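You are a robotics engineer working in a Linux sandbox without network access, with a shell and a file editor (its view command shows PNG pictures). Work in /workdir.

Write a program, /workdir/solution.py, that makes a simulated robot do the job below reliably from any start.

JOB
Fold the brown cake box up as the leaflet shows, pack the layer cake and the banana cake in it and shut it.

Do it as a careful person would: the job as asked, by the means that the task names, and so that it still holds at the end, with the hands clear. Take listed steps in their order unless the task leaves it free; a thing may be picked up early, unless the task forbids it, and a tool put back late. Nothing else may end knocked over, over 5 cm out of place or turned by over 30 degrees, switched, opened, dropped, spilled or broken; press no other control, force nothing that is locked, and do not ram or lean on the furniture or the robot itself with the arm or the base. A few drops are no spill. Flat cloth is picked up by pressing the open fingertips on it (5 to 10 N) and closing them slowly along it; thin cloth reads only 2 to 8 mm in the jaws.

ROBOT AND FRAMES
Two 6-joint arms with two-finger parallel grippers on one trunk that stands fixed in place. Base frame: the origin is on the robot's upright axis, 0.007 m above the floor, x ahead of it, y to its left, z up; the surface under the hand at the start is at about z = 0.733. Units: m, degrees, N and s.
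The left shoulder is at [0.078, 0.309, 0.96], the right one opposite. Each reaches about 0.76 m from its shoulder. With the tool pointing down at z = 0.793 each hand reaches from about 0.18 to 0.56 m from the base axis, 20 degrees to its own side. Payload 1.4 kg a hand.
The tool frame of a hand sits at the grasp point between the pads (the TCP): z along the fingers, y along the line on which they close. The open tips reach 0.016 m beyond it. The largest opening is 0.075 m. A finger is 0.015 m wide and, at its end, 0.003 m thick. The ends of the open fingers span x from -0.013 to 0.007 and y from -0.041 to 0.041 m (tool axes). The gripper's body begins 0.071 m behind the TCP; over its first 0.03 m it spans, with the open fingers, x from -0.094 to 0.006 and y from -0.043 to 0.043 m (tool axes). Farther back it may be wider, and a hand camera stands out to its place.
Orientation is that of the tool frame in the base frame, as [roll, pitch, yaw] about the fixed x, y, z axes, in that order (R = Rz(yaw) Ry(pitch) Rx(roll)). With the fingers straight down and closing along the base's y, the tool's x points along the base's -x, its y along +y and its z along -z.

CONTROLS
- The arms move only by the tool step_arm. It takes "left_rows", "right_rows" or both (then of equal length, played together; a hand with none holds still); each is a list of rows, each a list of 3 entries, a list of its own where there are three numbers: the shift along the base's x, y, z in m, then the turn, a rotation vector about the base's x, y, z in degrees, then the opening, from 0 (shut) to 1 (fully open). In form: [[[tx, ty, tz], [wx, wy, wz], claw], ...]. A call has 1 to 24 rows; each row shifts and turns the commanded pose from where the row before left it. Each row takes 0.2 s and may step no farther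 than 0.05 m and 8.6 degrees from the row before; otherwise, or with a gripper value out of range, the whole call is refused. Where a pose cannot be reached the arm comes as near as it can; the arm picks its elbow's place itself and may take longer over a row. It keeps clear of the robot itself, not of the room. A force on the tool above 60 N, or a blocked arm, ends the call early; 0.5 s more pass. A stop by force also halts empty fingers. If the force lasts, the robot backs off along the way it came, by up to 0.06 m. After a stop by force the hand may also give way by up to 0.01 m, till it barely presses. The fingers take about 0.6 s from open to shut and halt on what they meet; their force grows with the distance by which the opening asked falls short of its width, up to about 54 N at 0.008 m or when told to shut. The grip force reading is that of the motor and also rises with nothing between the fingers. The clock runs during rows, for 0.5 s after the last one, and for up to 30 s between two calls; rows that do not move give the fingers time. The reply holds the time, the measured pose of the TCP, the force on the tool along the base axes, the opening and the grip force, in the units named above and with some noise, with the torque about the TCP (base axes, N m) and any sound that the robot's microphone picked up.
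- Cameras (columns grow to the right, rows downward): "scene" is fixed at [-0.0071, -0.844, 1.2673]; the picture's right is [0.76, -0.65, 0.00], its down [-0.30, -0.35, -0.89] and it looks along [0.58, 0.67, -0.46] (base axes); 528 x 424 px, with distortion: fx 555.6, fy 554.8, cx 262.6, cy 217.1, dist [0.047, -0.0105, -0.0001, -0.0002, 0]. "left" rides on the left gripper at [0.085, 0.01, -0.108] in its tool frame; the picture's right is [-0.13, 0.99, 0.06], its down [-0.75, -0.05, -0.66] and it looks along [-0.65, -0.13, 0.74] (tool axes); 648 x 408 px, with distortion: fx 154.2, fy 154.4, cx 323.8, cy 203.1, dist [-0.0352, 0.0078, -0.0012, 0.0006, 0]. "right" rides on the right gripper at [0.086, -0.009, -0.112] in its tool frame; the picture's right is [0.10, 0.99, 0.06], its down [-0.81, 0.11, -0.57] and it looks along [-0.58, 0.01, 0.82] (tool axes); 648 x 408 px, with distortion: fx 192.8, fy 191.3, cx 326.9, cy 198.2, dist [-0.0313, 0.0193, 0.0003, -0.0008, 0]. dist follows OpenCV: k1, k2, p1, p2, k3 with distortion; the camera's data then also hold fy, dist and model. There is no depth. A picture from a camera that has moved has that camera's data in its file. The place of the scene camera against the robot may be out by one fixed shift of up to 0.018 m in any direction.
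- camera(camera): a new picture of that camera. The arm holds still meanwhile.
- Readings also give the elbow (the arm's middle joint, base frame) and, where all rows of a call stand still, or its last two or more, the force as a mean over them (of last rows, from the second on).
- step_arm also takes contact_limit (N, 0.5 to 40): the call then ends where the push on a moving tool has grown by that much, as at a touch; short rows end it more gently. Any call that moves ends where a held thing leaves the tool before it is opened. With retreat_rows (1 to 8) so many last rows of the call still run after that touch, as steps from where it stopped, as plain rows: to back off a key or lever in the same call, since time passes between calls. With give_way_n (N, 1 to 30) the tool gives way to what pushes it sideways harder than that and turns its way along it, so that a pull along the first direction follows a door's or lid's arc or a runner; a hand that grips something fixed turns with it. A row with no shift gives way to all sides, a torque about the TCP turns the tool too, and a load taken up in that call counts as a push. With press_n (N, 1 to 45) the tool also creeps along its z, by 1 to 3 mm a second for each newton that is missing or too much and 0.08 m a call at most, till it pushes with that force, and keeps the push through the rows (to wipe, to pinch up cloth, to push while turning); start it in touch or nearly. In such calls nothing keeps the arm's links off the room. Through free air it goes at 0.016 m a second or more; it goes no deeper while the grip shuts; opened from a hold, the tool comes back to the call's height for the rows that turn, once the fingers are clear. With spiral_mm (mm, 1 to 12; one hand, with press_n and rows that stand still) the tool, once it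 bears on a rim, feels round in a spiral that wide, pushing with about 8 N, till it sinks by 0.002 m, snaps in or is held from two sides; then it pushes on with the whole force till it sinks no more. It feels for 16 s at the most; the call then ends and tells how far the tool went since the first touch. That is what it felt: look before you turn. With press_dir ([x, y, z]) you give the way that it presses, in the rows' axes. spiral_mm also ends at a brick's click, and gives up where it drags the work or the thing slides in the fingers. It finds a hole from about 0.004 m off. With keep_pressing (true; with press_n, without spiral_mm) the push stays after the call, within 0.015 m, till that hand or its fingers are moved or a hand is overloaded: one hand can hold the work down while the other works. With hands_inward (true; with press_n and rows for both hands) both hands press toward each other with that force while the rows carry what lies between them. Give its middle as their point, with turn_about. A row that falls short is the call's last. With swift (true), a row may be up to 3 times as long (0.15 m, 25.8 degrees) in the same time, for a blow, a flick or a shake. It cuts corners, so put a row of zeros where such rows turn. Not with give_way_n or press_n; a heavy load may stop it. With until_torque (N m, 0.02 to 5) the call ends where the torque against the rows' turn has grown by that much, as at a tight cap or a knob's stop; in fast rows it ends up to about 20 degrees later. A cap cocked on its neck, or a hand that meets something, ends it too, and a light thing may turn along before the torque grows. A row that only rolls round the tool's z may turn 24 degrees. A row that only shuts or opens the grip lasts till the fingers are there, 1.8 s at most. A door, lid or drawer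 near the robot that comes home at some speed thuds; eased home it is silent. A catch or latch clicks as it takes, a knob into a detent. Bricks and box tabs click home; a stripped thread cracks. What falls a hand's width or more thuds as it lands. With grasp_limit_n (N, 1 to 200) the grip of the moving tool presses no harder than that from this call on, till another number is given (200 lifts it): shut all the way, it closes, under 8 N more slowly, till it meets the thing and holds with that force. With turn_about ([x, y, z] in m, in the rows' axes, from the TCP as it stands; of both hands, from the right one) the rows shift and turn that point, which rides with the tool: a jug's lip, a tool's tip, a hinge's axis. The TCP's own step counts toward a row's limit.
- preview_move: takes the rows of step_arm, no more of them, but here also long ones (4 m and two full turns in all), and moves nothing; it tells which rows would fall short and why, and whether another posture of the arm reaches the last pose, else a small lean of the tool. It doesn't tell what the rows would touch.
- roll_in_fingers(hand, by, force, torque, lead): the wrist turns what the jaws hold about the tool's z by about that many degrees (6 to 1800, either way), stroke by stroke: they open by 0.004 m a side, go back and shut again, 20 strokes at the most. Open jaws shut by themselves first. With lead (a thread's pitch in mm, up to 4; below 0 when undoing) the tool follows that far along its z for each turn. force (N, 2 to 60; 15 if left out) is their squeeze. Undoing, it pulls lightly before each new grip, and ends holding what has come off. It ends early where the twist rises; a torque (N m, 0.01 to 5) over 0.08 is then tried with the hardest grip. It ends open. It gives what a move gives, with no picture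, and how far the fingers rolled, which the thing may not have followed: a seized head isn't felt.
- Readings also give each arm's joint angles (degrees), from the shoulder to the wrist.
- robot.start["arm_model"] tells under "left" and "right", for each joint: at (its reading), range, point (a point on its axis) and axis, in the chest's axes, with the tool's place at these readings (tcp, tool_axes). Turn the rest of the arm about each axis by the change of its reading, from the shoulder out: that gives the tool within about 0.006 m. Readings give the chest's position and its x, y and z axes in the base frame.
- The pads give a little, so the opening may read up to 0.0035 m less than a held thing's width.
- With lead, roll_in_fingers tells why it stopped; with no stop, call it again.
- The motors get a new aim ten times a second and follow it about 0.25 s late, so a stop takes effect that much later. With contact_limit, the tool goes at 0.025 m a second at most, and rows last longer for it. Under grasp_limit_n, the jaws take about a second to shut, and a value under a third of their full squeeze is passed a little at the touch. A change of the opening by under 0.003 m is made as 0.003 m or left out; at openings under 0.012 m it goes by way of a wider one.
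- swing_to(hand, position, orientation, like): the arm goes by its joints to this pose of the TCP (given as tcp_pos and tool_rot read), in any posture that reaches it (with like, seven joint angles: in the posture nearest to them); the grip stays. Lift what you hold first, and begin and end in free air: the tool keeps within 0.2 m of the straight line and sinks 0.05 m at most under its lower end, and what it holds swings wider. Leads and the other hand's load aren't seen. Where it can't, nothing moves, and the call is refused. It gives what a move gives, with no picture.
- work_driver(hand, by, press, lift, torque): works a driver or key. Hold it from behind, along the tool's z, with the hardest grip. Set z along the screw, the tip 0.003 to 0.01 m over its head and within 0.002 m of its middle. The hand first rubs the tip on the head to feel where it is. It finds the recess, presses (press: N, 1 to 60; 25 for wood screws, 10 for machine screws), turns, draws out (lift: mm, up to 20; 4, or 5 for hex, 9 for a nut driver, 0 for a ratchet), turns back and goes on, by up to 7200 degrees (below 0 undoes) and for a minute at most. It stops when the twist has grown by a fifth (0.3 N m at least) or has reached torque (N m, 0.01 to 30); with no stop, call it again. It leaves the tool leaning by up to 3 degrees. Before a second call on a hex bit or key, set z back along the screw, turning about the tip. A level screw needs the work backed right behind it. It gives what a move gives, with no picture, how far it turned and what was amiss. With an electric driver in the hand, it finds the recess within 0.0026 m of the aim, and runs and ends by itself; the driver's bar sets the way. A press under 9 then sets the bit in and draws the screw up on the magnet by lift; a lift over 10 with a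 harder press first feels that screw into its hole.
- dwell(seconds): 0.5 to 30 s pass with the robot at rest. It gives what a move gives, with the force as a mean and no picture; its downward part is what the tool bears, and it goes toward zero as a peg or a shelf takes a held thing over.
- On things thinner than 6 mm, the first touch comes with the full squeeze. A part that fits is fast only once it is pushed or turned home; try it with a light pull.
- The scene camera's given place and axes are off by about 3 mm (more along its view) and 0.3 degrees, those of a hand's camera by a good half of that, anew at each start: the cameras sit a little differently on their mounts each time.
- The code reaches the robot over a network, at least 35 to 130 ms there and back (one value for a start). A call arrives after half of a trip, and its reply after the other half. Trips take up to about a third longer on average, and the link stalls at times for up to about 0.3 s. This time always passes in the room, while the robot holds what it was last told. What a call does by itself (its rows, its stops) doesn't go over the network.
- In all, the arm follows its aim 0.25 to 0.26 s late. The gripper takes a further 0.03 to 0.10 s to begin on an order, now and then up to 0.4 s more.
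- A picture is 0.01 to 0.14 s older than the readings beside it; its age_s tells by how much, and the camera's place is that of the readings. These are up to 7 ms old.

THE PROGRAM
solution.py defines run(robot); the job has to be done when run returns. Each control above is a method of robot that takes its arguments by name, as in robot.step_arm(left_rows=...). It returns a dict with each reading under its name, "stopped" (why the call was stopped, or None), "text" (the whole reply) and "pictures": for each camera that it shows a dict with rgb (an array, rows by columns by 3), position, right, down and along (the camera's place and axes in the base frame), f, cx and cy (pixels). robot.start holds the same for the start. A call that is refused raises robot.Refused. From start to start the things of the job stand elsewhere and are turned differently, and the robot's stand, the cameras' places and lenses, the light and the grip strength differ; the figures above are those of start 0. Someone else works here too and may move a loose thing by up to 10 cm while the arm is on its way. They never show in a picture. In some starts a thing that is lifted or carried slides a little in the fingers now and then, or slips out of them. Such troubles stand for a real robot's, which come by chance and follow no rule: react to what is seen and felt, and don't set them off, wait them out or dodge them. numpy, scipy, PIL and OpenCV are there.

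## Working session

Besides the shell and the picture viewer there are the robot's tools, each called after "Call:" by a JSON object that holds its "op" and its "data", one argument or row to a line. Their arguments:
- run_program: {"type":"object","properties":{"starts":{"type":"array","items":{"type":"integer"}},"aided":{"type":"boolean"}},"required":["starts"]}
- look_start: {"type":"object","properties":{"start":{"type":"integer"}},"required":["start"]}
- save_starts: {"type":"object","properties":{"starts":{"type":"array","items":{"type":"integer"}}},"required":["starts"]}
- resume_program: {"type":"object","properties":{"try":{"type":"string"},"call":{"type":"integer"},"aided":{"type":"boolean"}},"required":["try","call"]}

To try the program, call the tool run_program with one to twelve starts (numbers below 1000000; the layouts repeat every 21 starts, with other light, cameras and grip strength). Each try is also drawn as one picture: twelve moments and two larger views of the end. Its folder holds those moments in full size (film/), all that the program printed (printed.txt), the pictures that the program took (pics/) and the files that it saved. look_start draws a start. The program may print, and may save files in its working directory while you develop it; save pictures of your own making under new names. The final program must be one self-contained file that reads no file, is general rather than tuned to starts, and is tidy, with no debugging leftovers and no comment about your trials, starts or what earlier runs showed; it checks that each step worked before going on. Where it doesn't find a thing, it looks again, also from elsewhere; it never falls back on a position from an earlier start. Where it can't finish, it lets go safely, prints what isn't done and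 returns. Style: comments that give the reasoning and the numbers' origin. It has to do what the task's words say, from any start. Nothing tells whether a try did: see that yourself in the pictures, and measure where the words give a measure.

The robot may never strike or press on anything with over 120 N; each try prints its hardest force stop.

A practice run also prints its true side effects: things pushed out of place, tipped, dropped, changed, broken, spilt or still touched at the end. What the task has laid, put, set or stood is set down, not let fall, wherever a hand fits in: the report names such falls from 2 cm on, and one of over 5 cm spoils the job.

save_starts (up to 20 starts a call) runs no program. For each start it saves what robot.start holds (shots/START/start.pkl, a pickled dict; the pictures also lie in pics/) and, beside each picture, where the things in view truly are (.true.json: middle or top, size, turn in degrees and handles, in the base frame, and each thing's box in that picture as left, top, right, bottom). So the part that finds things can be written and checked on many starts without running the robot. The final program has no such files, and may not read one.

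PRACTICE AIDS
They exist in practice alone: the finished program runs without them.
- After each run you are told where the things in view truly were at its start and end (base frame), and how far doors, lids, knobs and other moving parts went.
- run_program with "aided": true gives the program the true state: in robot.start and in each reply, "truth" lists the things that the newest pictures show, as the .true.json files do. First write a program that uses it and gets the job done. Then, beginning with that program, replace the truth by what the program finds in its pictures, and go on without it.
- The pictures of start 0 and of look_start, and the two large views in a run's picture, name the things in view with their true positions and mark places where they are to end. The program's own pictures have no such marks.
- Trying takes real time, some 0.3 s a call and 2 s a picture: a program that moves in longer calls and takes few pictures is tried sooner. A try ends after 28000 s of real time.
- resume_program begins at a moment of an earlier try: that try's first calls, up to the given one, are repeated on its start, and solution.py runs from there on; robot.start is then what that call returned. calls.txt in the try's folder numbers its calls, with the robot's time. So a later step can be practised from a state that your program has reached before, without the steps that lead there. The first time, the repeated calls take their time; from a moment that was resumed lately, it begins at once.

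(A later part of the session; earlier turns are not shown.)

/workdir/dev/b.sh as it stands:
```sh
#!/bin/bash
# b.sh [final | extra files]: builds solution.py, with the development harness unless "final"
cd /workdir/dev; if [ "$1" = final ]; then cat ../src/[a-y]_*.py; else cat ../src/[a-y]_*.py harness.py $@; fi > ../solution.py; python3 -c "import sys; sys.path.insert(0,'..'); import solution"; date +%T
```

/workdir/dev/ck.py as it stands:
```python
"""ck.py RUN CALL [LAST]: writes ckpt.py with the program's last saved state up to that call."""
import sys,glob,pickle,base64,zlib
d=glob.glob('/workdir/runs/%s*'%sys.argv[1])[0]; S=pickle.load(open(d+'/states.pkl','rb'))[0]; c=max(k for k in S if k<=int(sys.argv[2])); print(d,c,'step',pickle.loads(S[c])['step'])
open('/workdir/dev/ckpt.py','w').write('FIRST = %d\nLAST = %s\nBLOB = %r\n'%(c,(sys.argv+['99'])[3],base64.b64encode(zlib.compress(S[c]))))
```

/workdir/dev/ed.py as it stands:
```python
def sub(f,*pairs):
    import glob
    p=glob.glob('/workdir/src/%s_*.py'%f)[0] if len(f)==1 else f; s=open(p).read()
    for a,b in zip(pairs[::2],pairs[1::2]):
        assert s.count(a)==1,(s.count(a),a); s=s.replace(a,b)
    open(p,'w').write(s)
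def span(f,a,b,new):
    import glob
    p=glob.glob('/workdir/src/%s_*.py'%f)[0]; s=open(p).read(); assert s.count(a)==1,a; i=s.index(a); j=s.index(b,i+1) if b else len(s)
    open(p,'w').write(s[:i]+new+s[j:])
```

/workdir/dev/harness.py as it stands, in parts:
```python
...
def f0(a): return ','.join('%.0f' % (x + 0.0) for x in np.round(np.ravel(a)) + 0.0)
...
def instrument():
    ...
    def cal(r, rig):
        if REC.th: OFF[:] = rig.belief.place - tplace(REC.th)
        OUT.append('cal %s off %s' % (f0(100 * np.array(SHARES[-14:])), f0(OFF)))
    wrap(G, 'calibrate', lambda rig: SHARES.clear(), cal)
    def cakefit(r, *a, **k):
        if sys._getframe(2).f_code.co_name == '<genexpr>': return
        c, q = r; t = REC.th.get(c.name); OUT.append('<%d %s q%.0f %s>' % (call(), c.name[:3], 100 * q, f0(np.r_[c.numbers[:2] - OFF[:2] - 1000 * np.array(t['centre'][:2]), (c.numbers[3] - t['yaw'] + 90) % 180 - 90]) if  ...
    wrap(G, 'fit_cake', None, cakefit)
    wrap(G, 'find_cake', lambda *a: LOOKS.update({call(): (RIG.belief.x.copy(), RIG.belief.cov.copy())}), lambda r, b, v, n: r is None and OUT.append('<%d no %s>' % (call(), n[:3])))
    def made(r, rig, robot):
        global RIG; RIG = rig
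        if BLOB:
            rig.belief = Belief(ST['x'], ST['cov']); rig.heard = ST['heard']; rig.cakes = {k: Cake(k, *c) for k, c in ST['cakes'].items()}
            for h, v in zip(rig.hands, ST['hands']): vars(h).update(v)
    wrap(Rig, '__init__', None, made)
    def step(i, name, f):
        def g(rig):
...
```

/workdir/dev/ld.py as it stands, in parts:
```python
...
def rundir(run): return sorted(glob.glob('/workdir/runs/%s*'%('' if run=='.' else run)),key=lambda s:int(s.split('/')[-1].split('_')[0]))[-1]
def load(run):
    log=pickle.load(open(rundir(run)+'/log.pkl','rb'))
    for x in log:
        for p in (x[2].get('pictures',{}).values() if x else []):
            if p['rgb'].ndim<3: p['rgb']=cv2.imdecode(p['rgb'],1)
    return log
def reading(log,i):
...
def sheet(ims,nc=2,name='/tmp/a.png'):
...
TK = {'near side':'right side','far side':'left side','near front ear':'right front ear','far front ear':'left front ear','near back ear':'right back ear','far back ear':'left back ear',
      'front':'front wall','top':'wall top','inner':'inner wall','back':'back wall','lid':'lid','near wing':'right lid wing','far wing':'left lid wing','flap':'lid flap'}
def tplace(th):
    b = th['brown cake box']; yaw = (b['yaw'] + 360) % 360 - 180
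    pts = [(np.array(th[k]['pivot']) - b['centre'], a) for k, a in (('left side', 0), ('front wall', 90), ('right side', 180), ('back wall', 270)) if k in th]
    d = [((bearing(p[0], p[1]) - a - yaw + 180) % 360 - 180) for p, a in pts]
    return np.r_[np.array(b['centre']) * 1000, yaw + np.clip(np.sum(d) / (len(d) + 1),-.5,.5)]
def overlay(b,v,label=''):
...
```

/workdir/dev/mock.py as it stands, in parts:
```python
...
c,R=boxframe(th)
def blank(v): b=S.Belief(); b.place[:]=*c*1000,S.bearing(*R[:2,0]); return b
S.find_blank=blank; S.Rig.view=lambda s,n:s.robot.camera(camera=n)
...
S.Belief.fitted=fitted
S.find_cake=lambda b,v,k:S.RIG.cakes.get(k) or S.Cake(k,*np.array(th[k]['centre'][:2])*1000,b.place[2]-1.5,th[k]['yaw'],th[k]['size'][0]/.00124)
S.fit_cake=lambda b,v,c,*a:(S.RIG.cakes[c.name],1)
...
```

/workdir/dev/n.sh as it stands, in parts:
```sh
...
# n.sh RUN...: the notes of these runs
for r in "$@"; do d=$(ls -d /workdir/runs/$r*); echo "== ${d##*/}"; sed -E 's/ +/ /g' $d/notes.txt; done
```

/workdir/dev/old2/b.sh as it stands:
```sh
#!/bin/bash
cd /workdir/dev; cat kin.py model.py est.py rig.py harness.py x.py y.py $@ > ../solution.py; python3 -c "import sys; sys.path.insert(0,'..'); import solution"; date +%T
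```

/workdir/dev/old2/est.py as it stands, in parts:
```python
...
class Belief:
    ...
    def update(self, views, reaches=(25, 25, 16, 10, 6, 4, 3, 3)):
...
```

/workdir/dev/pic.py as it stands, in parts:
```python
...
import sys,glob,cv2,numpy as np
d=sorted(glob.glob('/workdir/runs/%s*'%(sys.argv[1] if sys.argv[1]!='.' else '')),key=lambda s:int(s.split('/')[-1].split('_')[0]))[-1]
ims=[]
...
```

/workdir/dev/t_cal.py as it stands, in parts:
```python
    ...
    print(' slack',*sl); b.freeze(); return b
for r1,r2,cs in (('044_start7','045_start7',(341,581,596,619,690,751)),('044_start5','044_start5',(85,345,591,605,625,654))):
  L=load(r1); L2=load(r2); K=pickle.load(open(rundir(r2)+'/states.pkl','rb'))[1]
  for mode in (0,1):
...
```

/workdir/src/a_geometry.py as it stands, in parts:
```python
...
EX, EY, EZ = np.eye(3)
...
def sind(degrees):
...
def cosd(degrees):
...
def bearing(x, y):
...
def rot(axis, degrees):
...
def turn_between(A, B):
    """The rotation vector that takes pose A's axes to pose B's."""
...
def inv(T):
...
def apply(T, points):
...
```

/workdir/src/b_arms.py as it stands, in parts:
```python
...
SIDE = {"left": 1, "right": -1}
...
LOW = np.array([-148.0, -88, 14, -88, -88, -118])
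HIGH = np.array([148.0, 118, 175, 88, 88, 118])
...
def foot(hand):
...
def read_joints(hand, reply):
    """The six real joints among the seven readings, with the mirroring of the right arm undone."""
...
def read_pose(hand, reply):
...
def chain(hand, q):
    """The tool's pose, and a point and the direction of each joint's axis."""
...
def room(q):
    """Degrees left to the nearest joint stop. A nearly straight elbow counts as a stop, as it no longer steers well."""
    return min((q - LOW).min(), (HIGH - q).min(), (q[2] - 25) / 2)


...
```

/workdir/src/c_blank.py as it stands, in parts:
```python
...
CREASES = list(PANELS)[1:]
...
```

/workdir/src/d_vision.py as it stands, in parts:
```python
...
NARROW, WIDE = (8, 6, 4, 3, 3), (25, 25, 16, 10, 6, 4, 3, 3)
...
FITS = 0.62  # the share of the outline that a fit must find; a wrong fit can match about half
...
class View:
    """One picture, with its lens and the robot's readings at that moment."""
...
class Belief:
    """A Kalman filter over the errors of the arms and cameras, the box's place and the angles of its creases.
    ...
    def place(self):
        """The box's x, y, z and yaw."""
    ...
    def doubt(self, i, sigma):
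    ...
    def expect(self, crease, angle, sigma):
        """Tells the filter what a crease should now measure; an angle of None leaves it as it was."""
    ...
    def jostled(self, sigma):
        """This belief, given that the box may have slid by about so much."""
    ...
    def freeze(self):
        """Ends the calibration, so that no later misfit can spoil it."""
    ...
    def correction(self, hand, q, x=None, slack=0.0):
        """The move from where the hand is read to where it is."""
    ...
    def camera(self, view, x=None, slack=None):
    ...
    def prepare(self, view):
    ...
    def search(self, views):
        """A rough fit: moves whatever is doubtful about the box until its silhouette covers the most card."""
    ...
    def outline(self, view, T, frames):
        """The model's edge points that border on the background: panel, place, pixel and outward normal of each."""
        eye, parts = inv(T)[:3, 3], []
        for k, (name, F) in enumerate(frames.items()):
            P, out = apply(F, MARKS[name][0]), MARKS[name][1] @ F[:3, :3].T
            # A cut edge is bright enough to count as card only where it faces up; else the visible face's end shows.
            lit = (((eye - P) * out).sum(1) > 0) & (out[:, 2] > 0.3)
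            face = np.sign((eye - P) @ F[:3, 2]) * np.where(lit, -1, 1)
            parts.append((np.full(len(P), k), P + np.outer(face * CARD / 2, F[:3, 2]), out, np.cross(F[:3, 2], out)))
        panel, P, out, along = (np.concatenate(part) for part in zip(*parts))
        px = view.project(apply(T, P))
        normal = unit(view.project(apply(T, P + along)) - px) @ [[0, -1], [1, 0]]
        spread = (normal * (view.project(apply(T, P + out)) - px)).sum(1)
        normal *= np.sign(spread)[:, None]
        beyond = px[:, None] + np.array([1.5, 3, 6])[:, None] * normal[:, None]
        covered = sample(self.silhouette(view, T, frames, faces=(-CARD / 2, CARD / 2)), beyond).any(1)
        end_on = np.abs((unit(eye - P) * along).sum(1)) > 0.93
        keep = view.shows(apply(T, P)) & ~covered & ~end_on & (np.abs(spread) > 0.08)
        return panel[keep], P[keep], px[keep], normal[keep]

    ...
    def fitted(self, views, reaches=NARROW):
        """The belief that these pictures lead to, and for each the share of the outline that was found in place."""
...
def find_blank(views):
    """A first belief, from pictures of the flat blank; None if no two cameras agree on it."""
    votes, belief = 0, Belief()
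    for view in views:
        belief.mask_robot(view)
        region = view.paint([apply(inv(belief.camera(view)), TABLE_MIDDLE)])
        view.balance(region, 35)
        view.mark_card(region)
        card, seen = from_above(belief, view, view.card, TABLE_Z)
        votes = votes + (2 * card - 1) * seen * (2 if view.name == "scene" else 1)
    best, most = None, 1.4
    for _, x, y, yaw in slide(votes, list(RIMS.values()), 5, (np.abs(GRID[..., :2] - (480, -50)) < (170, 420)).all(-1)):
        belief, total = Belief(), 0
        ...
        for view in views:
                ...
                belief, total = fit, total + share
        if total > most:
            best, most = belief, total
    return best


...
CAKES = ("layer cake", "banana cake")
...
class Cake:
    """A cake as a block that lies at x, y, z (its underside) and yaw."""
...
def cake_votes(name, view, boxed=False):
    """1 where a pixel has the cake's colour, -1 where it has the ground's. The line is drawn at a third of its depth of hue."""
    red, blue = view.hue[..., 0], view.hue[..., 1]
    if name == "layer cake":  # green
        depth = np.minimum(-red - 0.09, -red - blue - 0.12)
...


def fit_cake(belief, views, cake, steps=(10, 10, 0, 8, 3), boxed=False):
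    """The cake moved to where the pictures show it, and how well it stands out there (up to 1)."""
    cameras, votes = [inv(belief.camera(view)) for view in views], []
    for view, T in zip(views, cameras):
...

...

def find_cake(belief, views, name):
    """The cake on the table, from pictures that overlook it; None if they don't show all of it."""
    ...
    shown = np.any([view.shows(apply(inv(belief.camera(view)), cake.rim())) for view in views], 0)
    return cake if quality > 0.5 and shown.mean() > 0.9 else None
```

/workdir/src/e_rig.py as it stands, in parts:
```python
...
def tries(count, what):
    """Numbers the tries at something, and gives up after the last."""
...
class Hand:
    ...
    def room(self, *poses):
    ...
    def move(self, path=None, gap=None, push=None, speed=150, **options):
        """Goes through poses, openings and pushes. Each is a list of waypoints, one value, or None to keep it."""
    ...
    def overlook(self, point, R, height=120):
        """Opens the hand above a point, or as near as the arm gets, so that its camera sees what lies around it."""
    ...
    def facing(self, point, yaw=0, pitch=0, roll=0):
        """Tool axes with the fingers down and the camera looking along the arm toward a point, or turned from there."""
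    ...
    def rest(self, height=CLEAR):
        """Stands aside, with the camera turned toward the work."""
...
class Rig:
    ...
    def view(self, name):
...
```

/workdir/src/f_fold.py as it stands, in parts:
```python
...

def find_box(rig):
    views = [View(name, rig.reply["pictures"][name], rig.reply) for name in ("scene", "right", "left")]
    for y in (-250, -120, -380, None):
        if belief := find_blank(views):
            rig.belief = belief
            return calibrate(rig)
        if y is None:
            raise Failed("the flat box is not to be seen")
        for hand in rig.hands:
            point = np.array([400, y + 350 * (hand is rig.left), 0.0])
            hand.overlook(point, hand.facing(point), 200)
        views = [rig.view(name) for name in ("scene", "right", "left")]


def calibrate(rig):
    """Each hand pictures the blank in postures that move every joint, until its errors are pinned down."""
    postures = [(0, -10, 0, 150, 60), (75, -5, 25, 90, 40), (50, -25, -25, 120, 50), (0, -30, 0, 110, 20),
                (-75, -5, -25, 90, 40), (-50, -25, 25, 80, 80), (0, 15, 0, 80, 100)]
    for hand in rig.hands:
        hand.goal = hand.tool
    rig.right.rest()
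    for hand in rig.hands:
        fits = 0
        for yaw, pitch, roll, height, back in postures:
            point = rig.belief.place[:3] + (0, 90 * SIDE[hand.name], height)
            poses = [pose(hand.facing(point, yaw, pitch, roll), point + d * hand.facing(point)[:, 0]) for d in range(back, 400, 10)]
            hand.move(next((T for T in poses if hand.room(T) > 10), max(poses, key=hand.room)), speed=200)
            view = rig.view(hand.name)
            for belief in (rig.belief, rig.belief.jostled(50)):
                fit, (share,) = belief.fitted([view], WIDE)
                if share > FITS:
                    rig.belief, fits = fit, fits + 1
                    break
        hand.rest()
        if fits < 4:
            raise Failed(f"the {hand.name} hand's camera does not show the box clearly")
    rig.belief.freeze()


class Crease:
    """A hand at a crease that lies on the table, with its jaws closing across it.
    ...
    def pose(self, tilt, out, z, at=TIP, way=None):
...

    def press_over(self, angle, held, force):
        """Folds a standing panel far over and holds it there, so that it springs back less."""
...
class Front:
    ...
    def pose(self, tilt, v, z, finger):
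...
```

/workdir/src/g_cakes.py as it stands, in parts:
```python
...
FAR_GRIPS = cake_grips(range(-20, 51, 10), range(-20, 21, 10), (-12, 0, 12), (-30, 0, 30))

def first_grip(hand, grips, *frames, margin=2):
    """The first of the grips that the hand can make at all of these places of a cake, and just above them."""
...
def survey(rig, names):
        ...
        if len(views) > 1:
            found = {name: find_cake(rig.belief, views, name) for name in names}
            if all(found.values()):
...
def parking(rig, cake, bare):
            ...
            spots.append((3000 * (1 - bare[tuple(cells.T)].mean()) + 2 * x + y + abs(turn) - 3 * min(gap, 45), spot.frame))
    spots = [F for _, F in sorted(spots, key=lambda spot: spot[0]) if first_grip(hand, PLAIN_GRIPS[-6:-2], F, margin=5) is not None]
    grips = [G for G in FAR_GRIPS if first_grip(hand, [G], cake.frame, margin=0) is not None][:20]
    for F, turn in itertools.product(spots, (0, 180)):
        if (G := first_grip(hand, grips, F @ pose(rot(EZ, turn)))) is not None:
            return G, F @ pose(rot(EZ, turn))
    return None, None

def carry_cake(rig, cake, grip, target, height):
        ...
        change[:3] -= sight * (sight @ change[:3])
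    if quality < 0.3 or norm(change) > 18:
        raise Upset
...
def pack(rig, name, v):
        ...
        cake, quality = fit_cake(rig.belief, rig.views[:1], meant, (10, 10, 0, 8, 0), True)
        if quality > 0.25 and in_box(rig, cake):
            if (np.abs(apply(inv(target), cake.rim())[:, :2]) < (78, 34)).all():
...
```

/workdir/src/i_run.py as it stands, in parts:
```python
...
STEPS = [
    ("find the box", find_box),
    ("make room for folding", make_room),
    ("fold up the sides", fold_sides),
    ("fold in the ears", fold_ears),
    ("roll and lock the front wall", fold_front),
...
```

```bash
cd /workdir/dev && python3 - <<'E'
import ld
from ld import *
def views(L,idx): return [View(n,p,reading(L,i)) for i in idx for n,p in L[i][2]['pictures'].items()]
for r2,cs,off in (('045_start7',(341,581,616,619,690,751),(-8,1)),('044_start5',(345,591,625,654),(-9,5))):
    L=load(r2); K=pickle.load(open(rundir(r2)+'/states.pkl','rb'))[1]; th={}
    for c in cs:
        for x in L[:c+1]:
            if x: th.update({x['name'].replace('brown cake box ',''):x for x in x[2].get('truth',[])})
        v=views(L,[c-1])[0]; b=Belief(*K[c]); b.place[[0,1,3]]=tplace(th)[[0,1,3]]+(*off,0)
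        for k in CREASES: b.expect(k,th[TK[k]]['now'] if TK[k] in th else None,.1)
        for i in (50,51,53): b.doubt(i,.01)
        s=b.ARM[v.name].start
        for i in range(6): b.doubt(s+12+i,15 if i<3 else 3)
        f,sh=b.fitted([v],WIDE); C0=b.camera(v,slack=np.zeros(6)); C1=f.camera(v)
        r=reading(L,c); rel=inv(read_pose(v.name,r))@v.read
        print(c,v.name,round(sh[0],2),(C1-C0)[:3,3],turn_between(C0,C1),v.q[v.name].round(),rel[:3,3],(chain(v.name,v.q[v.name])[0]-read_pose(v.name,r))[:3,3])
E
```

```text
341 left 0.97 [2.9 1.6 0.7] [-0.3  0.7  0. ] [-14.  39.  78.  58.  -1. -15.] [  81.2   13.6 -112.6] [-0.2  0.2 -0.5]
581 right 0.89 [3.4 2.7 2.4] [-0.9  0.8 -0.4] [10. 63. 35. 84. -0. 10.] [  78.7  -12.2 -110.2] [ 0.1 -0.3  0.2]
616 left 0.79 [-9.8 -2.3  1.1] [0.7 0.7 1.1] [-33.  60.  38.  76.  -0.  -3.] [  81.    13.3 -112.6] [ 0.1 -0.4 -0.2]
619 left 0.8 [-9.7 -6.6  4.2] [1.4 1.  1.1] [-34.  63.  33.  79.  -1.  -3.] [  81.    13.8 -112.8] [ 0.4  0.  -0.4]
690 left 0.93 [-8.9  3.4 -0.1] [-0.2  0.8 -0. ] [-32.  61.  38.  77.  -1.  -3.] [  81.4   13.1 -112.7] [0.1 0.  0.1]
751 left 0.95 [ 0.   0.9 -0.9] [-0.   0.6 -0.4] [-18.  50.  59.  67.  -0.  -3.] [  81.4   13.2 -112.7] [ 0.3 -0.1  0.4]
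345 left 0.94 [4.8 2.5 1.3] [-0.2  0.5 -0.4] [-11.  41.  75.  62.   5. -12.] [  85.6    9.9 -110.4] [ 0.   0.3 -0. ]
591 right 0.92 [1.4 4.6 1. ] [-0.2  0.3 -0.7] [11. 59. 43. 77.  2. 16.] [  84.7   -2.2 -107.3] [-0.1  0.5  0.3]
625 left 0.75 [-6.7  2.6 -2.1] [ 0.1 -0.7  0.1] [-31.  62.  36.  79.   4.   0.] [  85.6    9.4 -110.5] [-0.   0.   0.4]
654 left 0.93 [-4.4  4.3  0.2] [-0.3 -0.1 -0.7] [-32.  64.  33.  80.   4.   0.] [  85.6   10.5 -110.7] [-0.2 -0.3  0.1]
```

```bash
cd /workdir/dev && python3 - <<'E'
from ld import *
def views(L,idx): return [View(n,p,reading(L,i)) for i in idx for n,p in L[i][2]['pictures'].items()]
L=load('045_start7'); K=pickle.load(open(rundir('045_start7')+'/states.pkl','rb'))[1]; c=619
v=views(L,[c-1])[0]; f,s=Belief(*K[c]).jostled(10).fitted([v]); ims=[overlay(f,v)[60:360,170:520]]
th={x['name'].replace('brown cake box ',''):x for x in L[c][2]['truth']}; print(f.place,tplace(th),f.folds)
f.place[0]-=11; ims.append(overlay(f,v)[60:360,170:520]); sheet([cv2.resize(i,None,fx=1.8,fy=1.8,interpolation=cv2.INTER_CUBIC) for i in ims])
E
```

```text
[478.1   4.9 749.2  -1.1] [474.    5.  747.   -0.3] {'front': np.float64(89.79780055341287), 'top': np.float64(81.89733432815147), 'inner': np.float64(97.53504471882079), 'back': np.float64(41.455488702287425), 'lid': np.float64(5.155269893040359), 'flap': np.float64(65.16023506088867), 'near side': np.float64(88.66678561668974), 'near front ear': np.float64(89.79456066093323), 'near back ear': np.float64(90.04866518217632), 'near wing': np.float64(95.89197524953019), 'far side': np.float64(91.05966591026582), 'far front ear': np.float64(90.01084006016734), 'far back ear': np.float64(88.40484555839842), 'far wing': np.float64(99.06411790691963)}
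```

View /tmp/a.png

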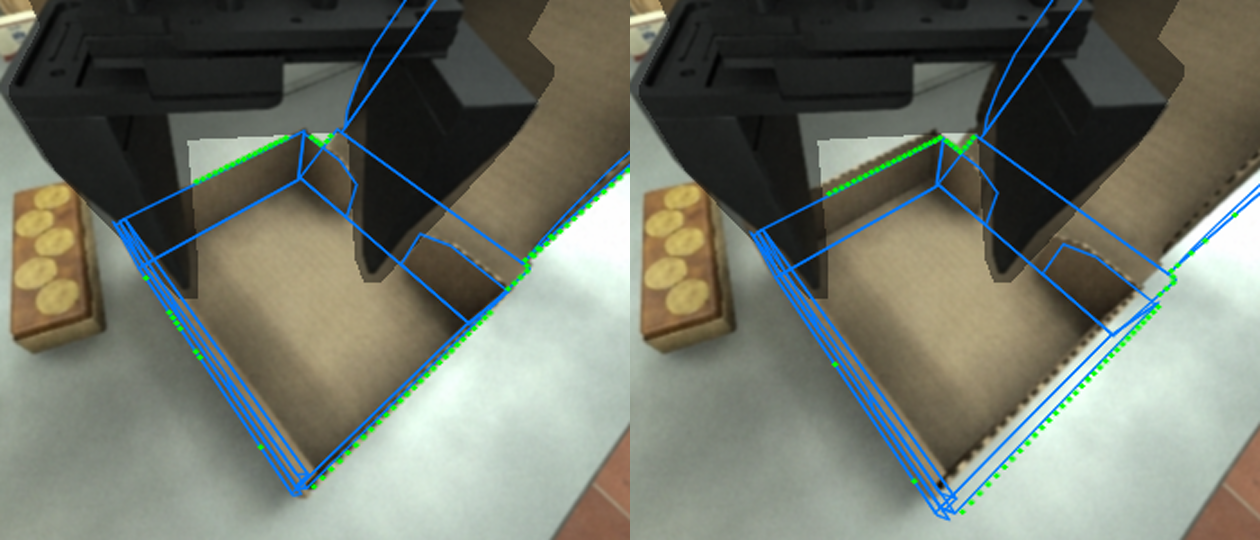

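```bash
cd /workdir/dev && python3 - <<'E'
from ld import *
def views(L,idx): return [View(n,p,reading(L,i)) for i in idx for n,p in L[i][2]['pictures'].items()]
L=load('045_start7'); K=pickle.load(open(rundir('045_start7')+'/states.pkl','rb'))[1]; b=Belief(*K[619])
for i in [i for i in range(337,650) if 'left' in L[i][2].get('pictures',{})]:
    v=views(L,[i])[0]; o=[]
    for n,c in (('banana cake',(595,132,747.7,162,100)),('layer cake',(598,236,747.7,-7,100))):
        k,q=fit_cake(b,[v],Cake(n,*c)); o+=[k.numbers[[0,1,4]].round(),round(float(q),1)]
    th={x['name']:x for x in L[i][2]['truth']}; p=L[i][2]['pictures']['left']
    print(i,*o,v.q['left'].round(),th['brown cake box']['centre'],th.get('brown cake box left side',{}).get('pivot'),p.get('age_s'))
E
```

```text
340 [590. 132.  96.] 1.0 [597. 235. 101.] 1.0 [-14.  39.  78.  58.  -1. -15.] [0.42, -0.022, 0.747] [0.511, -0.023, 0.747] 0.049
615 [604. 126. 100.] 0.9 [609. 232. 100.] 0.9 [-33.  60.  38.  76.  -0.  -3.] [0.474, 0.005, 0.747] [0.566, 0.004, 0.747] 0.03
618 [603. 127.  98.] 0.9 [609. 234.  97.] 0.9 [-34.  63.  33.  79.  -1.  -3.] [0.474, 0.005, 0.747] [0.566, 0.004, 0.747] 0.021
621 [595. 133.  98.] 1.0 [597. 235.  98.] 1.0 [-24.  41.  53.  67.  -2.  64.] [0.474, 0.005, 0.747] [0.566, 0.004, 0.747] 0.039
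623 [594. 130.  98.] 1.0 [598. 235.  99.] 0.9 [ -1.  33.  66.  63.   0. -88.] [0.474, 0.005, 0.747] None 0.05
627 [604. 128. 100.] 0.8 [609. 231.  99.] 0.9 [-8. 63. 47. 51. -1. -3.] [0.474, 0.005, 0.747] [0.566, 0.004, 0.747] 0.048
641 [606. 128. 100.] 0.9 [530. 281.  40.] -1.0 [-34.  63.  33.  78.  -1.  -3.] [0.474, 0.005, 0.747] [0.566, 0.004, 0.747] 0.047
644 [606. 127. 100.] 0.9 [530. 276.  40.] -1.0 [-33.  63.  33.  79.  -1.  -3.] [0.474, 0.005, 0.747] [0.566, 0.004, 0.747] 0.038
647 [596. 133.  98.] 0.9 [599. 246.  42.] -1.0 [-24.  40.  53.  67.  -2.  64.] [0.474, 0.005, 0.747] [0.566, 0.004, 0.747] 0.052
649 [595. 132.  99.] 1.0 [678. 265.  44.] -1.0 [ -1.  33.  66.  62.   0. -89.] [0.474, 0.005, 0.747] None 0.04
```

```bash
cd /workdir/dev && python3 - <<'E'
from ed import *
sub('d','np.array([1.5, 3, 6])','np.array([2.2, 3.5, 6])')
E
python3 ck.py 044_start7 33 1 && cat > x.py <<'E'
def experiment(rig):
    for hand, b in ((rig.left, -45), (rig.right, 20)):
        for pitch, height in ((0, 120), (-20, 70), (-15, 200)):
            for r in (300, 350, 400, 440, 470, 500, 530, 440, 350):
                p = foot(hand.name) + r * np.array([cosd(b), sind(b), 0]); p[2] = rig.belief.place[2] + height
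                T = pose(hand.facing(p, 0, pitch), p)
                if hand.room(T) > 2: hand.move(T); rig.view(hand.name)
        hand.rest()
STEPS[1] = ('x', experiment)
E
./b.sh ckpt.py x.py
```

```text
/workdir/runs/044_start7 33 step 1
13:10:08
```

Call:
{"op": "resume_program", "data": {
  "try": "044_start7",
  "call": 33,
  "aided": true
}}

```text
start 7: the program ran to its end; ended at 114 s after 96 calls; force stops 0; side effects: none; picture: runs/046_start7/film.png
truly, at the start (base frame, m): brown cake box middle [0.389, -0.125, 0.747], turned 179.0 degrees; layer cake middle [0.504, 0.298, 0.761], turned 3.0 degrees; brown cake box inside top [0.389, -0.127, 0.749], turned 179.0 degrees; banana cake middle [0.524, 0.162, 0.761], turned 166.0 degrees; brown cake box right side middle [0.271, -0.123, 0.747], turned to -0.0 degrees (shut 90.0, open 0.0); brown cake box right front ear middle [0.274, -0.015, 0.747], turned to -0.0 degrees (shut 90.0, open 0.0); brown cake box right back ear middle [0.269, -0.23, 0.747], turned to 0.0 degrees (shut 90.0, open 0.0); brown cake box front wall middle [0.392, -0.017, 0.747], turned to -0.0 degrees (shut 90.0, open 0.0); brown cake box wall top middle [0.392, 0.013, 0.747], turned to -0.0 degrees (shut 90.0, open 0.0); brown cake box inner wall middle [0.393, 0.042, 0.747], turned to -0.0 degrees (shut 90.0, open 0.0); brown cake box back wall middle [0.387, -0.234, 0.747], turned to -0.0 degrees (shut 90.0, open 0.0); brown cake box right lid wing middle [0.277, -0.337, 0.747], turned to 0.0 degrees (shut 90.0, open 0.0); brown cake box left side middle [0.507, -0.128, 0.747], turned to 0.0 degrees (shut 90.0, open 0.0); brown cake box left front ear middle [0.51, -0.021, 0.747], turned to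 -0.0 degrees (shut 90.0, open 0.0); brown cake box lid middle [0.384, -0.337, 0.747], turned to 0.0 degrees (shut 90.0, open 0.0); brown cake box left back ear middle [0.505, -0.236, 0.747], turned to 0.0 degrees (shut 90.0, open 0.0)
truly, at the end (base frame, m): brown cake box middle [0.389, -0.125, 0.747], turned 179.0 degrees; layer cake middle [0.504, 0.298, 0.761], turned 3.0 degrees; brown cake box inside top [0.389, -0.127, 0.749], turned 179.0 degrees; banana cake middle [0.524, 0.162, 0.761], turned 166.0 degrees; brown cake box lid flap middle [0.382, -0.435, 0.747], turned to 0.0 degrees (shut 90.0, open 0.0); brown cake box right lid wing middle [0.277, -0.337, 0.747], turned to 0.0 degrees (shut 90.0, open 0.0); brown cake box lid middle [0.384, -0.337, 0.747], turned to 0.0 degrees (shut 90.0, open 0.0); brown cake box left lid wing middle [0.491, -0.343, 0.747], turned to 0.0 degrees (shut 90.0, open 0.0); brown cake box back wall middle [0.387, -0.234, 0.747], turned to -0.0 degrees (shut 90.0, open 0.0); brown cake box right back ear middle [0.269, -0.23, 0.747], turned to 0.0 degrees (shut 90.0, open 0.0); brown cake box left back ear middle [0.505, -0.236, 0.747], turned to 0.0 degrees (shut 90.0, open 0.0); brown cake box inner wall middle [0.393, 0.042, 0.747], turned to -0.0 degrees (shut 90.0, open 0.0); brown cake box right side middle [0.271, -0.123, 0.747], turned to -0.0 degrees (shut 90.0, open 0.0); brown cake box wall top middle [0.392, 0.013, 0.747], turned to -0.0 degrees (shut 90.0, open 0.0); brown cake box left side middle [0.507, -0.128, 0.747], turned to 0.0 degrees (shut 90.0, open 0.0); brown cake box right front ear middle [0.274, -0.015, 0.747], turned to -0.0 degrees (shut 90.0, open 0.0)
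truly, parts that move: brown cake box right side turns from 90 (shut) to 0 (open) degrees: -0 at the start, -0 to -0 on the way, -0 at the end; brown cake box right front ear turns from 90 (shut) to 0 (open) degrees: -0 at the start, -0 to -0 on the way, -0 at the end; brown cake box right back ear turns from 90 (shut) to 0 (open) degrees: 0 at the start, 0 to 0 on the way, 0 at the end; brown cake box front wall turns from 90 (shut) to 0 (open) degrees: -0 at the start, -0 to -0 on the way, -0 at the end; brown cake box wall top turns from 90 (shut) to 0 (open) degrees: -0 at the start, -0 to -0 on the way, -0 at the end; brown cake box inner wall turns from 90 (shut) to 0 (open) degrees: -0 at the start, -0 to -0 on the way, -0 at the end; brown cake box back wall turns from 90 (shut) to 0 (open) degrees: -0 at the start, -0 to -0 on the way, -0 at the end; brown cake box right lid wing turns from 90 (shut) to 0 (open) degrees: 0 at the start, 0 to 0 on the way, 0 at the end
The box is folded, packed and shut.
```

```bash
cd /workdir/dev && cat > t_x.py <<'E'
from ld import *
L=load(sys.argv[1]); S=pickle.load(open(rundir(sys.argv[1])+'/states.pkl','rb'))[0]; st=pickle.loads(S[33]); f0=lambda a,k=1:' '.join('%3d'%x for x in np.round(np.array(a)*k))
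for i in range(34,len(L)):
    if L[i][0]!='camera': continue
    (n,p),=L[i][2]['pictures'].items(); v=View(n,p,reading(L,i)); b=Belief(st['x'],st['cov'])
    for k in range(6): b.doubt(b.ARM[n].start+12+k,15 if k<3 else 3)
    f,sh=b.fitted([v],WIDE); C0=b.camera(v,slack=np.zeros(6)); C1=f.camera(v); R=rot(EZ,v.q[n][0])
    print(n[0],f0(sh,100),f0(v.q[n][1:4]),'|',f0((C1-C0)[:3,3]@R),'|',f0(turn_between(C0,C1)@R,10))
E
python3 t_x.py 046
```

```text
l  90  18 108  49 |   1  -3   1 |  11  -4  -4
l 100  29  93  54 |   2   0   0 |   0  -1   1
l  97  40  75  60 |   0   0   0 |   0  -1   1
l 100  50  56  68 |  -1   1  -1 |   0  -1   1
l  99  64  32  80 |  -9  -3  -1 |  -3   2   3
l  99  51  55  69 |  -1   0  -1 |   0   1   0
l 100  30  92  54 |   1  -2   0 |   2   1  -1
l  82   8 134  14 |   1  -3  10 |   1  12   5
l  95  17 122  15 |   2  -1   4 |   2   5   2
l  95  27 108  20 |   0   0   1 |   0   1   1
l  99  34  96  24 |  -1   0   0 |   0   1   2
l  99  40  86  28 |  -1   0   0 |   0   2   2
l  99  47  74  34 |  -1   0  -1 |   0   2   2
l  99  54  60  40 |  -2   1  -2 |  -1   2   1
l 100  35  96  25 |  -1   0  -1 |   0   2   2
l  95  17 122  16 |   1  -1   0 |   0   1   0
l  97   1 108  50 |   0  -1   0 |   1  -3  -1
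l  99  12  96  51 |   1  -1   1 |   1  -1   1
l 100  23  82  54 |   0   0   1 |   1  -1   2
l 100  32  68  59 |  -1   1   1 |   0   1   2
l  99  41  54  64 |  -1   1   0 |   1   1   2
l 100  54  31  75 |  -8  -3   0 |  -1   4   4
l 100  33  67  60 |   0  -1   1 |   0   2   1
l  99  12  96  52 |   0  -1   1 |   1  -1   1
r  99  23 103  56 |   0  -1   0 |   1   0  -2
r  99  33  88  60 |   0  -1  -1 |   0   0  -3
r  96  45  68  68 |  -1   0  -1 |  -2  -1  -3
r 100  58  44  79 |  -1   0  -1 |  -2  -2  -2
r 100  58  45  79 |  -1   0  -1 |  -2  -1  -2
r  99  34  87  61 |   0  -1   0 |   0   2  -2
r  96  13 130  19 |   0   1   0 |   0   0  -2
r  99  21 118  22 |   0   1   0 |  -1   0  -1
r  99  31 103  27 |  -1   0  -1 |  -1  -2   0
r  96  38  91  32 |   0   1   0 |  -1   0  -3
r  96  44  80  37 |   0   0   0 |   0   3  -3
r 100  52  67  43 |  -1   2   1 |  -5   1  -6
r 100  61  49  51 |   0   2  -3 |  -1  -4  -1
r  97  39  90  32 |  -1   1  -1 |  -2   0  -2
r  99  22 117  22 |   0   1   0 |  -1   1  -1
r 100   5 106  55 |   0   1   1 |  -1   2  -3
r  99  16  93  57 |   0   1   0 |  -1   1  -3
r  99  27  77  62 |  -1   1   0 |  -2   0  -4
r 100  38  61  68 |  -3   2   0 |  -4  -3  -4
r 100  48  43  76 |  -2   0   0 |  -2  -3  -3
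r 100  38  61  68 |  -2   2   0 |  -3  -2  -4
r 100  16  93  58 |   0   1   0 |  -1   2  -3
```

```bash
cd /workdir/dev && python3 - <<'E'
from ld import *
L=load('046'); S=pickle.load(open(rundir('046')+'/states.pkl','rb'))[0]; st=pickle.loads(S[33]); b=Belief(st['x'],st['cov'])
for i in (40,42,44):
    r=L[i][2]; q=read_joints('left',r); print(r['left_joint angles'],r['left_tcp_pos'],r['left_wrist_force'],r['chest position'],L[i+1][2]['pictures']['left']['position'], (b.correction('left',q)@read_pose('left',r)-read_pose('left',r))[:3,3])
print(b.x[:22],b.x[22:44])
E
```

```text
[46.5, 50.5, 0.0, 56.3, 67.9, 90.6, 3.2] [0.3722, -0.0295, 0.8715] [-6.1, 7.3, -0.2] [-0.0, 0.0, 0.96] [0.3 0.  1. ] [-1.5 18.8  0.1]
[46.1, 63.5, 0.0, 31.7, 79.5, 90.8, 2.6] [0.3959, -0.0485, 0.8722] [-6.7, 8.2, -2.3] [-0.0, 0.0, 0.96] [0.3 0.  1. ] [-0.9 18.2  0.4]
[46.4, 51.3, 0.0, 54.9, 69.0, 90.4, 3.3] [0.3723, -0.0303, 0.8711] [3.7, -4.5, 0.6] [-0.0, 0.0, 0.96] [0.3 0.  1. ] [-1.5 18.7  0.3]
[ 0.3 -0.7  0.8  4.5  1.3  2.  12.9  1.2 -4.4  0.4 -0.7  0.1  0.3 -0.3  0.1 -0.1  0.1  0.1  0.1  0.2  0.3 -0.3] [  0.2   0.5   0.3  -1.2  -0.1   0.4 -12.3   1.2   1.2  -0.2  -0.9   0.   -0.5   0.5  -1.6  -0.2   0.1   0.1   0.2  -0.3   0.6  -0.2]
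```

```bash
cd /workdir/dev && python3 - <<'E'
from ed import *
sub('b','''A nearly straight elbow counts as a stop, as it no longer steers well."""
    return min((q - LOW).min(), (HIGH - q).min(), (q[2] - 25) / 2)''','''A nearly straight elbow counts as one: under 50 degrees, which is
    a room of 3, the hand can be 10 mm short of its reading."""
    return min((q - LOW).min(), (HIGH - q).min(), (q[2] - 25) / 9)''')
sub('f','hand.room(T) > 10','hand.room(T) > 4')
sub('g','*frames, margin=2','*frames, margin=3','F, margin=5)','F, margin=3.5)','''    grips = [G for G in FAR_GRIPS if first_grip(hand, [G], cake.frame, margin=0) is not None][:20]
    for F, turn in itertools.product(spots, (0, 180)):
        if (G := first_grip(hand, grips, F @ pose(rot(EZ, turn)))) is not None:
            return G, F @ pose(rot(EZ, turn))
''','''    for margin in (3, 1.5, 0):
        grips = [G for G in FAR_GRIPS if first_grip(hand, [G], cake.frame, margin=margin) is not None][:20]
        for F, turn in itertools.product(spots, (0, 180)):
            if (G := first_grip(hand, grips, F @ pose(rot(EZ, turn)), margin=margin)) is not None:
                return G, F @ pose(rot(EZ, turn))
''')
sub('d','''        if total > most:
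            best, most = belief, total
    return best
''','''        if total > most:
            best, most = belief.place, total
    return best
''','"""A first belief, from pictures of the flat blank; None if no two cameras agree on it."""','"""The flat blank\'s place; None if no two cameras agree on it."""')
span('f','def find_box','    for hand in rig.hands:\n        hand.goal = hand.tool','''def find_box(rig):
    views = [View(name, rig.reply["pictures"][name], rig.reply) for name in ("scene", "right", "left")]
    for i in tries(4, "the flat box is not to be seen clearly"):
        if (place := find_blank(views)) is not None:
            rig.belief = Belief()
            rig.belief.place[:] = place
            if calibrate(rig):
                return
        for hand in rig.hands:
            point = np.array([400, (-250, -120, -380)[i % 3] + 350 * (hand is rig.left), 0.0])
            hand.overlook(point, hand.facing(point), 200)
        views = [rig.view(name) for name in ("scene", "right", "left")]


def calibrate(rig):
    """Each hand pictures the blank in postures that move every joint, which pins its errors down. Gives whether it did."""
    def learn(camera):
        fit, (share,) = rig.belief.fitted([rig.view(camera)], WIDE)
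        rig.belief = fit if share > FITS else rig.belief
        return share > FITS

    postures = [(0, -10, 0, 150, 60), (75, -5, 25, 90, 40), (50, -25, -25, 120, 50), (0, -30, 0, 110, 20),
                (-75, -5, -25, 90, 40), (-50, -25, 25, 80, 80), (0, 15, 0, 80, 100)]
    watched = learn("scene")
''')
span('f','    for hand in rig.hands:\n        hand.goal = hand.tool','class Crease','''    rig.right.rest()
    for hand in rig.hands:
        fits = 0
        for yaw, pitch, roll, height, back in postures:
            point = rig.belief.place[:3] + (0, 90 * SIDE[hand.name], height)
            poses = [pose(hand.facing(point, yaw, pitch, roll), point + d * hand.facing(point)[:, 0]) for d in range(back, 400, 10)]
            hand.move(next((T for T in poses if hand.room(T) > 4), max(poses, key=hand.room)), speed=200)
            fits += learn(hand.name)
        hand.rest()
        if fits < 4:
            return False
    # Had the blank been moved meanwhile, its move would have gone into the arms' errors.
    if watched and not learn("scene"):
        return False
    rig.belief.freeze()
    return True


''')
sub('mock.py',"b.place[:]=*c*1000,S.bearing(*R[:2,0]); return b","b.place[:]=*c*1000,S.bearing(*R[:2,0]); return b.place")
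from ld import *
ims=[]
for run,c,k in (('045_start7',667,690),('044_start5',680,692)):
    L=load(run); S,K=pickle.load(open(rundir(run)+'/states.pkl','rb'))
    b=Belief(*K[k]); v=b.prepare(View('left',L[c-1][2]['pictures']['left'],reading(L,c-1))); h0=v.hue.copy()
    kk,q=fit_cake(b,[v],Cake(CAKES[1],*apply(b.box,(0,24,1.5)),b.place[3],98),(10,10,0,8,0),True); print(q,(h0-v.hue)[0,0]*100)
    light=np.log(v.rgb.sum(-1)+24); lap=cv2.GaussianBlur(np.abs(light-cv2.medianBlur(np.uint8(light*36),15)/36.),(0,0),2)
    for a in (v.lens['rgb'][...,::-1],128+900*(v.hue[...,0]+.7*v.hue[...,1]),128+127*cake_votes(CAKES[1],v,True),128+400*(v.hue[...,0])):
        a=np.clip(a,0,255).astype(np.uint8)[70:290,200:450][::-1,::-1]; ims.append(a if a.ndim==3 else np.dstack([a]*3))
sheet(ims,4)
E
```

```text
0.17488441 [ 15.  -18.7]
0.5179034 [ 22.6 -25.2]
```

View /tmp/a.png

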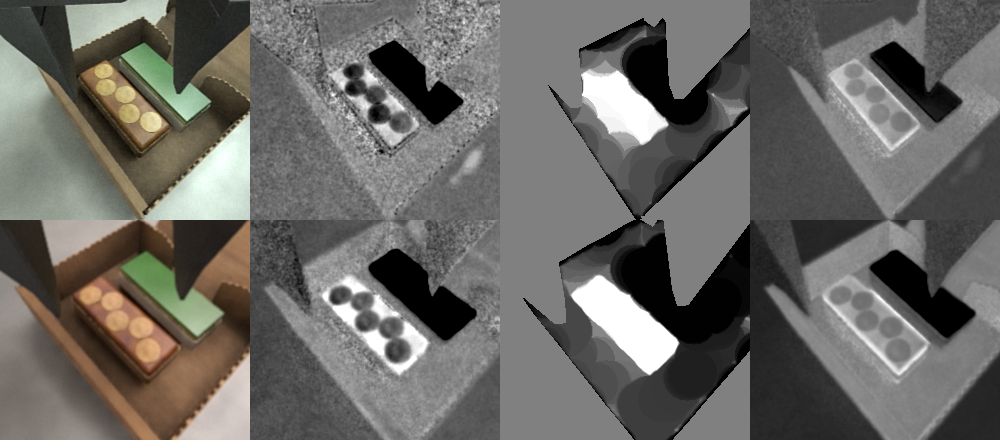

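```bash
cd /workdir/dev && python3 - <<'E'
from ed import *
span('d','    if name == "layer cake":  # green','\n\ndef fit_cake','''    if boxed and name == "banana cake":  # only its crust, a third to a half of its top, is redder than card
        crust = cv2.GaussianBlur(np.float32(red + 0.7 * blue), (0, 0), 1)
        return np.float32((5 * np.clip((crust - 0.03) / 0.05, 0, 1) - 1) * view.clear)
    depth = np.minimum(-red - 0.09, -red - blue - 0.12) if name == "layer cake" else np.minimum(red - blue - 0.18, red)
    return np.float32(np.clip(depth / 0.04, -1, 1) * view.clear)
''')
sub('d','best, most = belief.place, total','best, most = Belief(belief.x), total','"""The flat blank\'s place; None','"""A rough first belief, from pictures of the flat blank; None')
sub('f','''        if (place := find_blank(views)) is not None:
            rig.belief = Belief()
            rig.belief.place[:] = place
''','''        if belief := find_blank(views):
            rig.belief = belief
''','''    watched = learn("scene")
    rig.right.rest()
''','''    for hand in rig.hands:
        hand.goal = hand.tool
    rig.right.rest()
    watched = learn("scene")
''')
sub('g','if quality > 0.25 and in_box','if quality > 0 and in_box','if quality < 0.3 or norm','if quality < 0.1 or norm',
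'found = {name: find_cake(rig.belief, views, name) for name in names}','found = {name: find_cake(rig.belief, views, name, 0.8 - 0.05 * len(views)) for name in names}')
sub('d','def find_cake(belief, views, name):','def find_cake(belief, views, name, least):','quality > 0.5 and shown','quality > least and shown')
sub('mock.py',"return b.place","return b",'lambda b,v,k:','lambda b,v,k,l:'); sub('harness.py','lambda r, b, v, n:','lambda r, b, v, n, l:')
from ld import *
for run,cs,k in (('045_start7',(619,645,667,687),690),('044_start5',(628,657,680),692)):
  L=load(run); S,K=pickle.load(open(rundir(run)+'/states.pkl','rb'))
  for c in cs:
    b=Belief(*K[k]); v=b.prepare(View('left',L[c-1][2]['pictures']['left'],reading(L,c-1)))
    kk,q=fit_cake(b,[v],Cake(CAKES[1],*apply(b.box,(0,24,1.5)),b.place[3],98),(10,10,0,8,0),True); print(c,q,apply(inv(b.box),kk.numbers[:3]),kk.numbers[3]-b.place[3])
E
./b.sh; export OMP_NUM_THREADS=1; seq 0 20 | xargs -P2 -n1 python3 mock.py | grep -v "^The box"
```

```text
619 0.0 [ 141.9 -104.     1.5] 56.0
645 0.0 [ 141.9 -104.     1.5] 64.0
667 0.42863846 [13.8 19.8  1.5] 2.5
687 0.32998788 [15.1 19.2  1.5] 3.0
628 0.0 [128.4  96.9   1.5] 96.0
657 0.0 [ 143.1 -112.8    1.5] 55.99999999999999
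680 0.9449522 [ 8.2 21.7  1.5] 1.0000000000000002
13:13:25
1 673 122 4 cpu 7
0 673 122 4 cpu 8
2 673 122 4 LIMIT(fold_up/stand_up J4 19) cpu 7
3 673 122 4 cpu 7
4 673 122 4 cpu 7
5 673 122 4 cpu 7
6 655 119 3 cpu 6
7 673 122 4 cpu 6
8 654 119 3 cpu 5
9 673 122 4 cpu 7
10 674 122 4 cpu 7
11 655 119 3 cpu 6
12 674 122 4 cpu 6
13 673 122 4 cpu 7
14 673 122 4 cpu 7
15 673 122 4 cpu 7
16 675 122 4 cpu 7
17 674 122 4 cpu 7
18 673 122 4 cpu 7
19 674 122 4 cpu 7
20 673 122 4 cpu 7
```

```bash
cd /workdir/dev && python3 - <<'E'
from ed import *
sub('d','(5 * np.clip((crust','(7 * np.clip((crust','a third to a half of its top','about a third of its top')
E
./b.sh; cat > s.py <<'E'
"""s.py RUN...: what was unusual in these runs, in short"""
import sys,glob,re
for d in [d for r in sys.argv[1:] for d in sorted(glob.glob('/workdir/runs/%s*'%r))]:
    t=re.sub(r'\s+',' ',open(d+'/notes.txt').read()); o=[]
    for m in re.finditer(r'cal [\d,]* off \S+|UPSET\(.*?\)|LIMIT\(.*?\)|\{.*?\}|<.*?>|FAILED.{0,45}|EXC.{0,200}|(stroke|stand_up|press_over|roll_in|push_up|tuck_flap|lift_by_flap|carry_cake): ((?:\w+=-?\d+ |\w{3}\d+,\S+ )*)',t):
        s=m[0]
        if s[0]=='<':
            w=s[1:-1].split()
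            if w[1]=='no' or w[1]=='FAIL': o.append(s); continue
            if w[1] in('lay','ban'):
                if 0<int(w[2][1:])<50: o.append(s)
                continue
            sh=list(map(int,w[1].split(','))); e=[abs(int(x)) for x in w[2].split(',')]
            if len(sh)>2 or sh[0]<75 or 4<max(e)<200: o.append(s)
        elif s[0]=='{': o.append('click' if 'click, click' in s else s[:110])
        elif s.startswith('cal'): o.append('cal%d %s'%(min(map(int,s.split()[1].split(','))),s.split()[3]))
        elif m[1]: a=re.search(r'=(-?\d+)',m[2]); o.append({'stroke':'s','stand_up':'U','press_over':'P'}[m[1]]+(a[1] if a else '-') if m[1] in('stroke','stand_up','press_over') else m[1][:4]+':'+m[2].strip())
    end=dict(re.findall(r'(\w+)=(-?\d+)',t))
    print('==',d.split('/')[-1],*o,'|',re.findall(r'#\d',t)[-1:],*['%s%s'%kv for kv in end.items()])
E
```

```text
13:14:50
```

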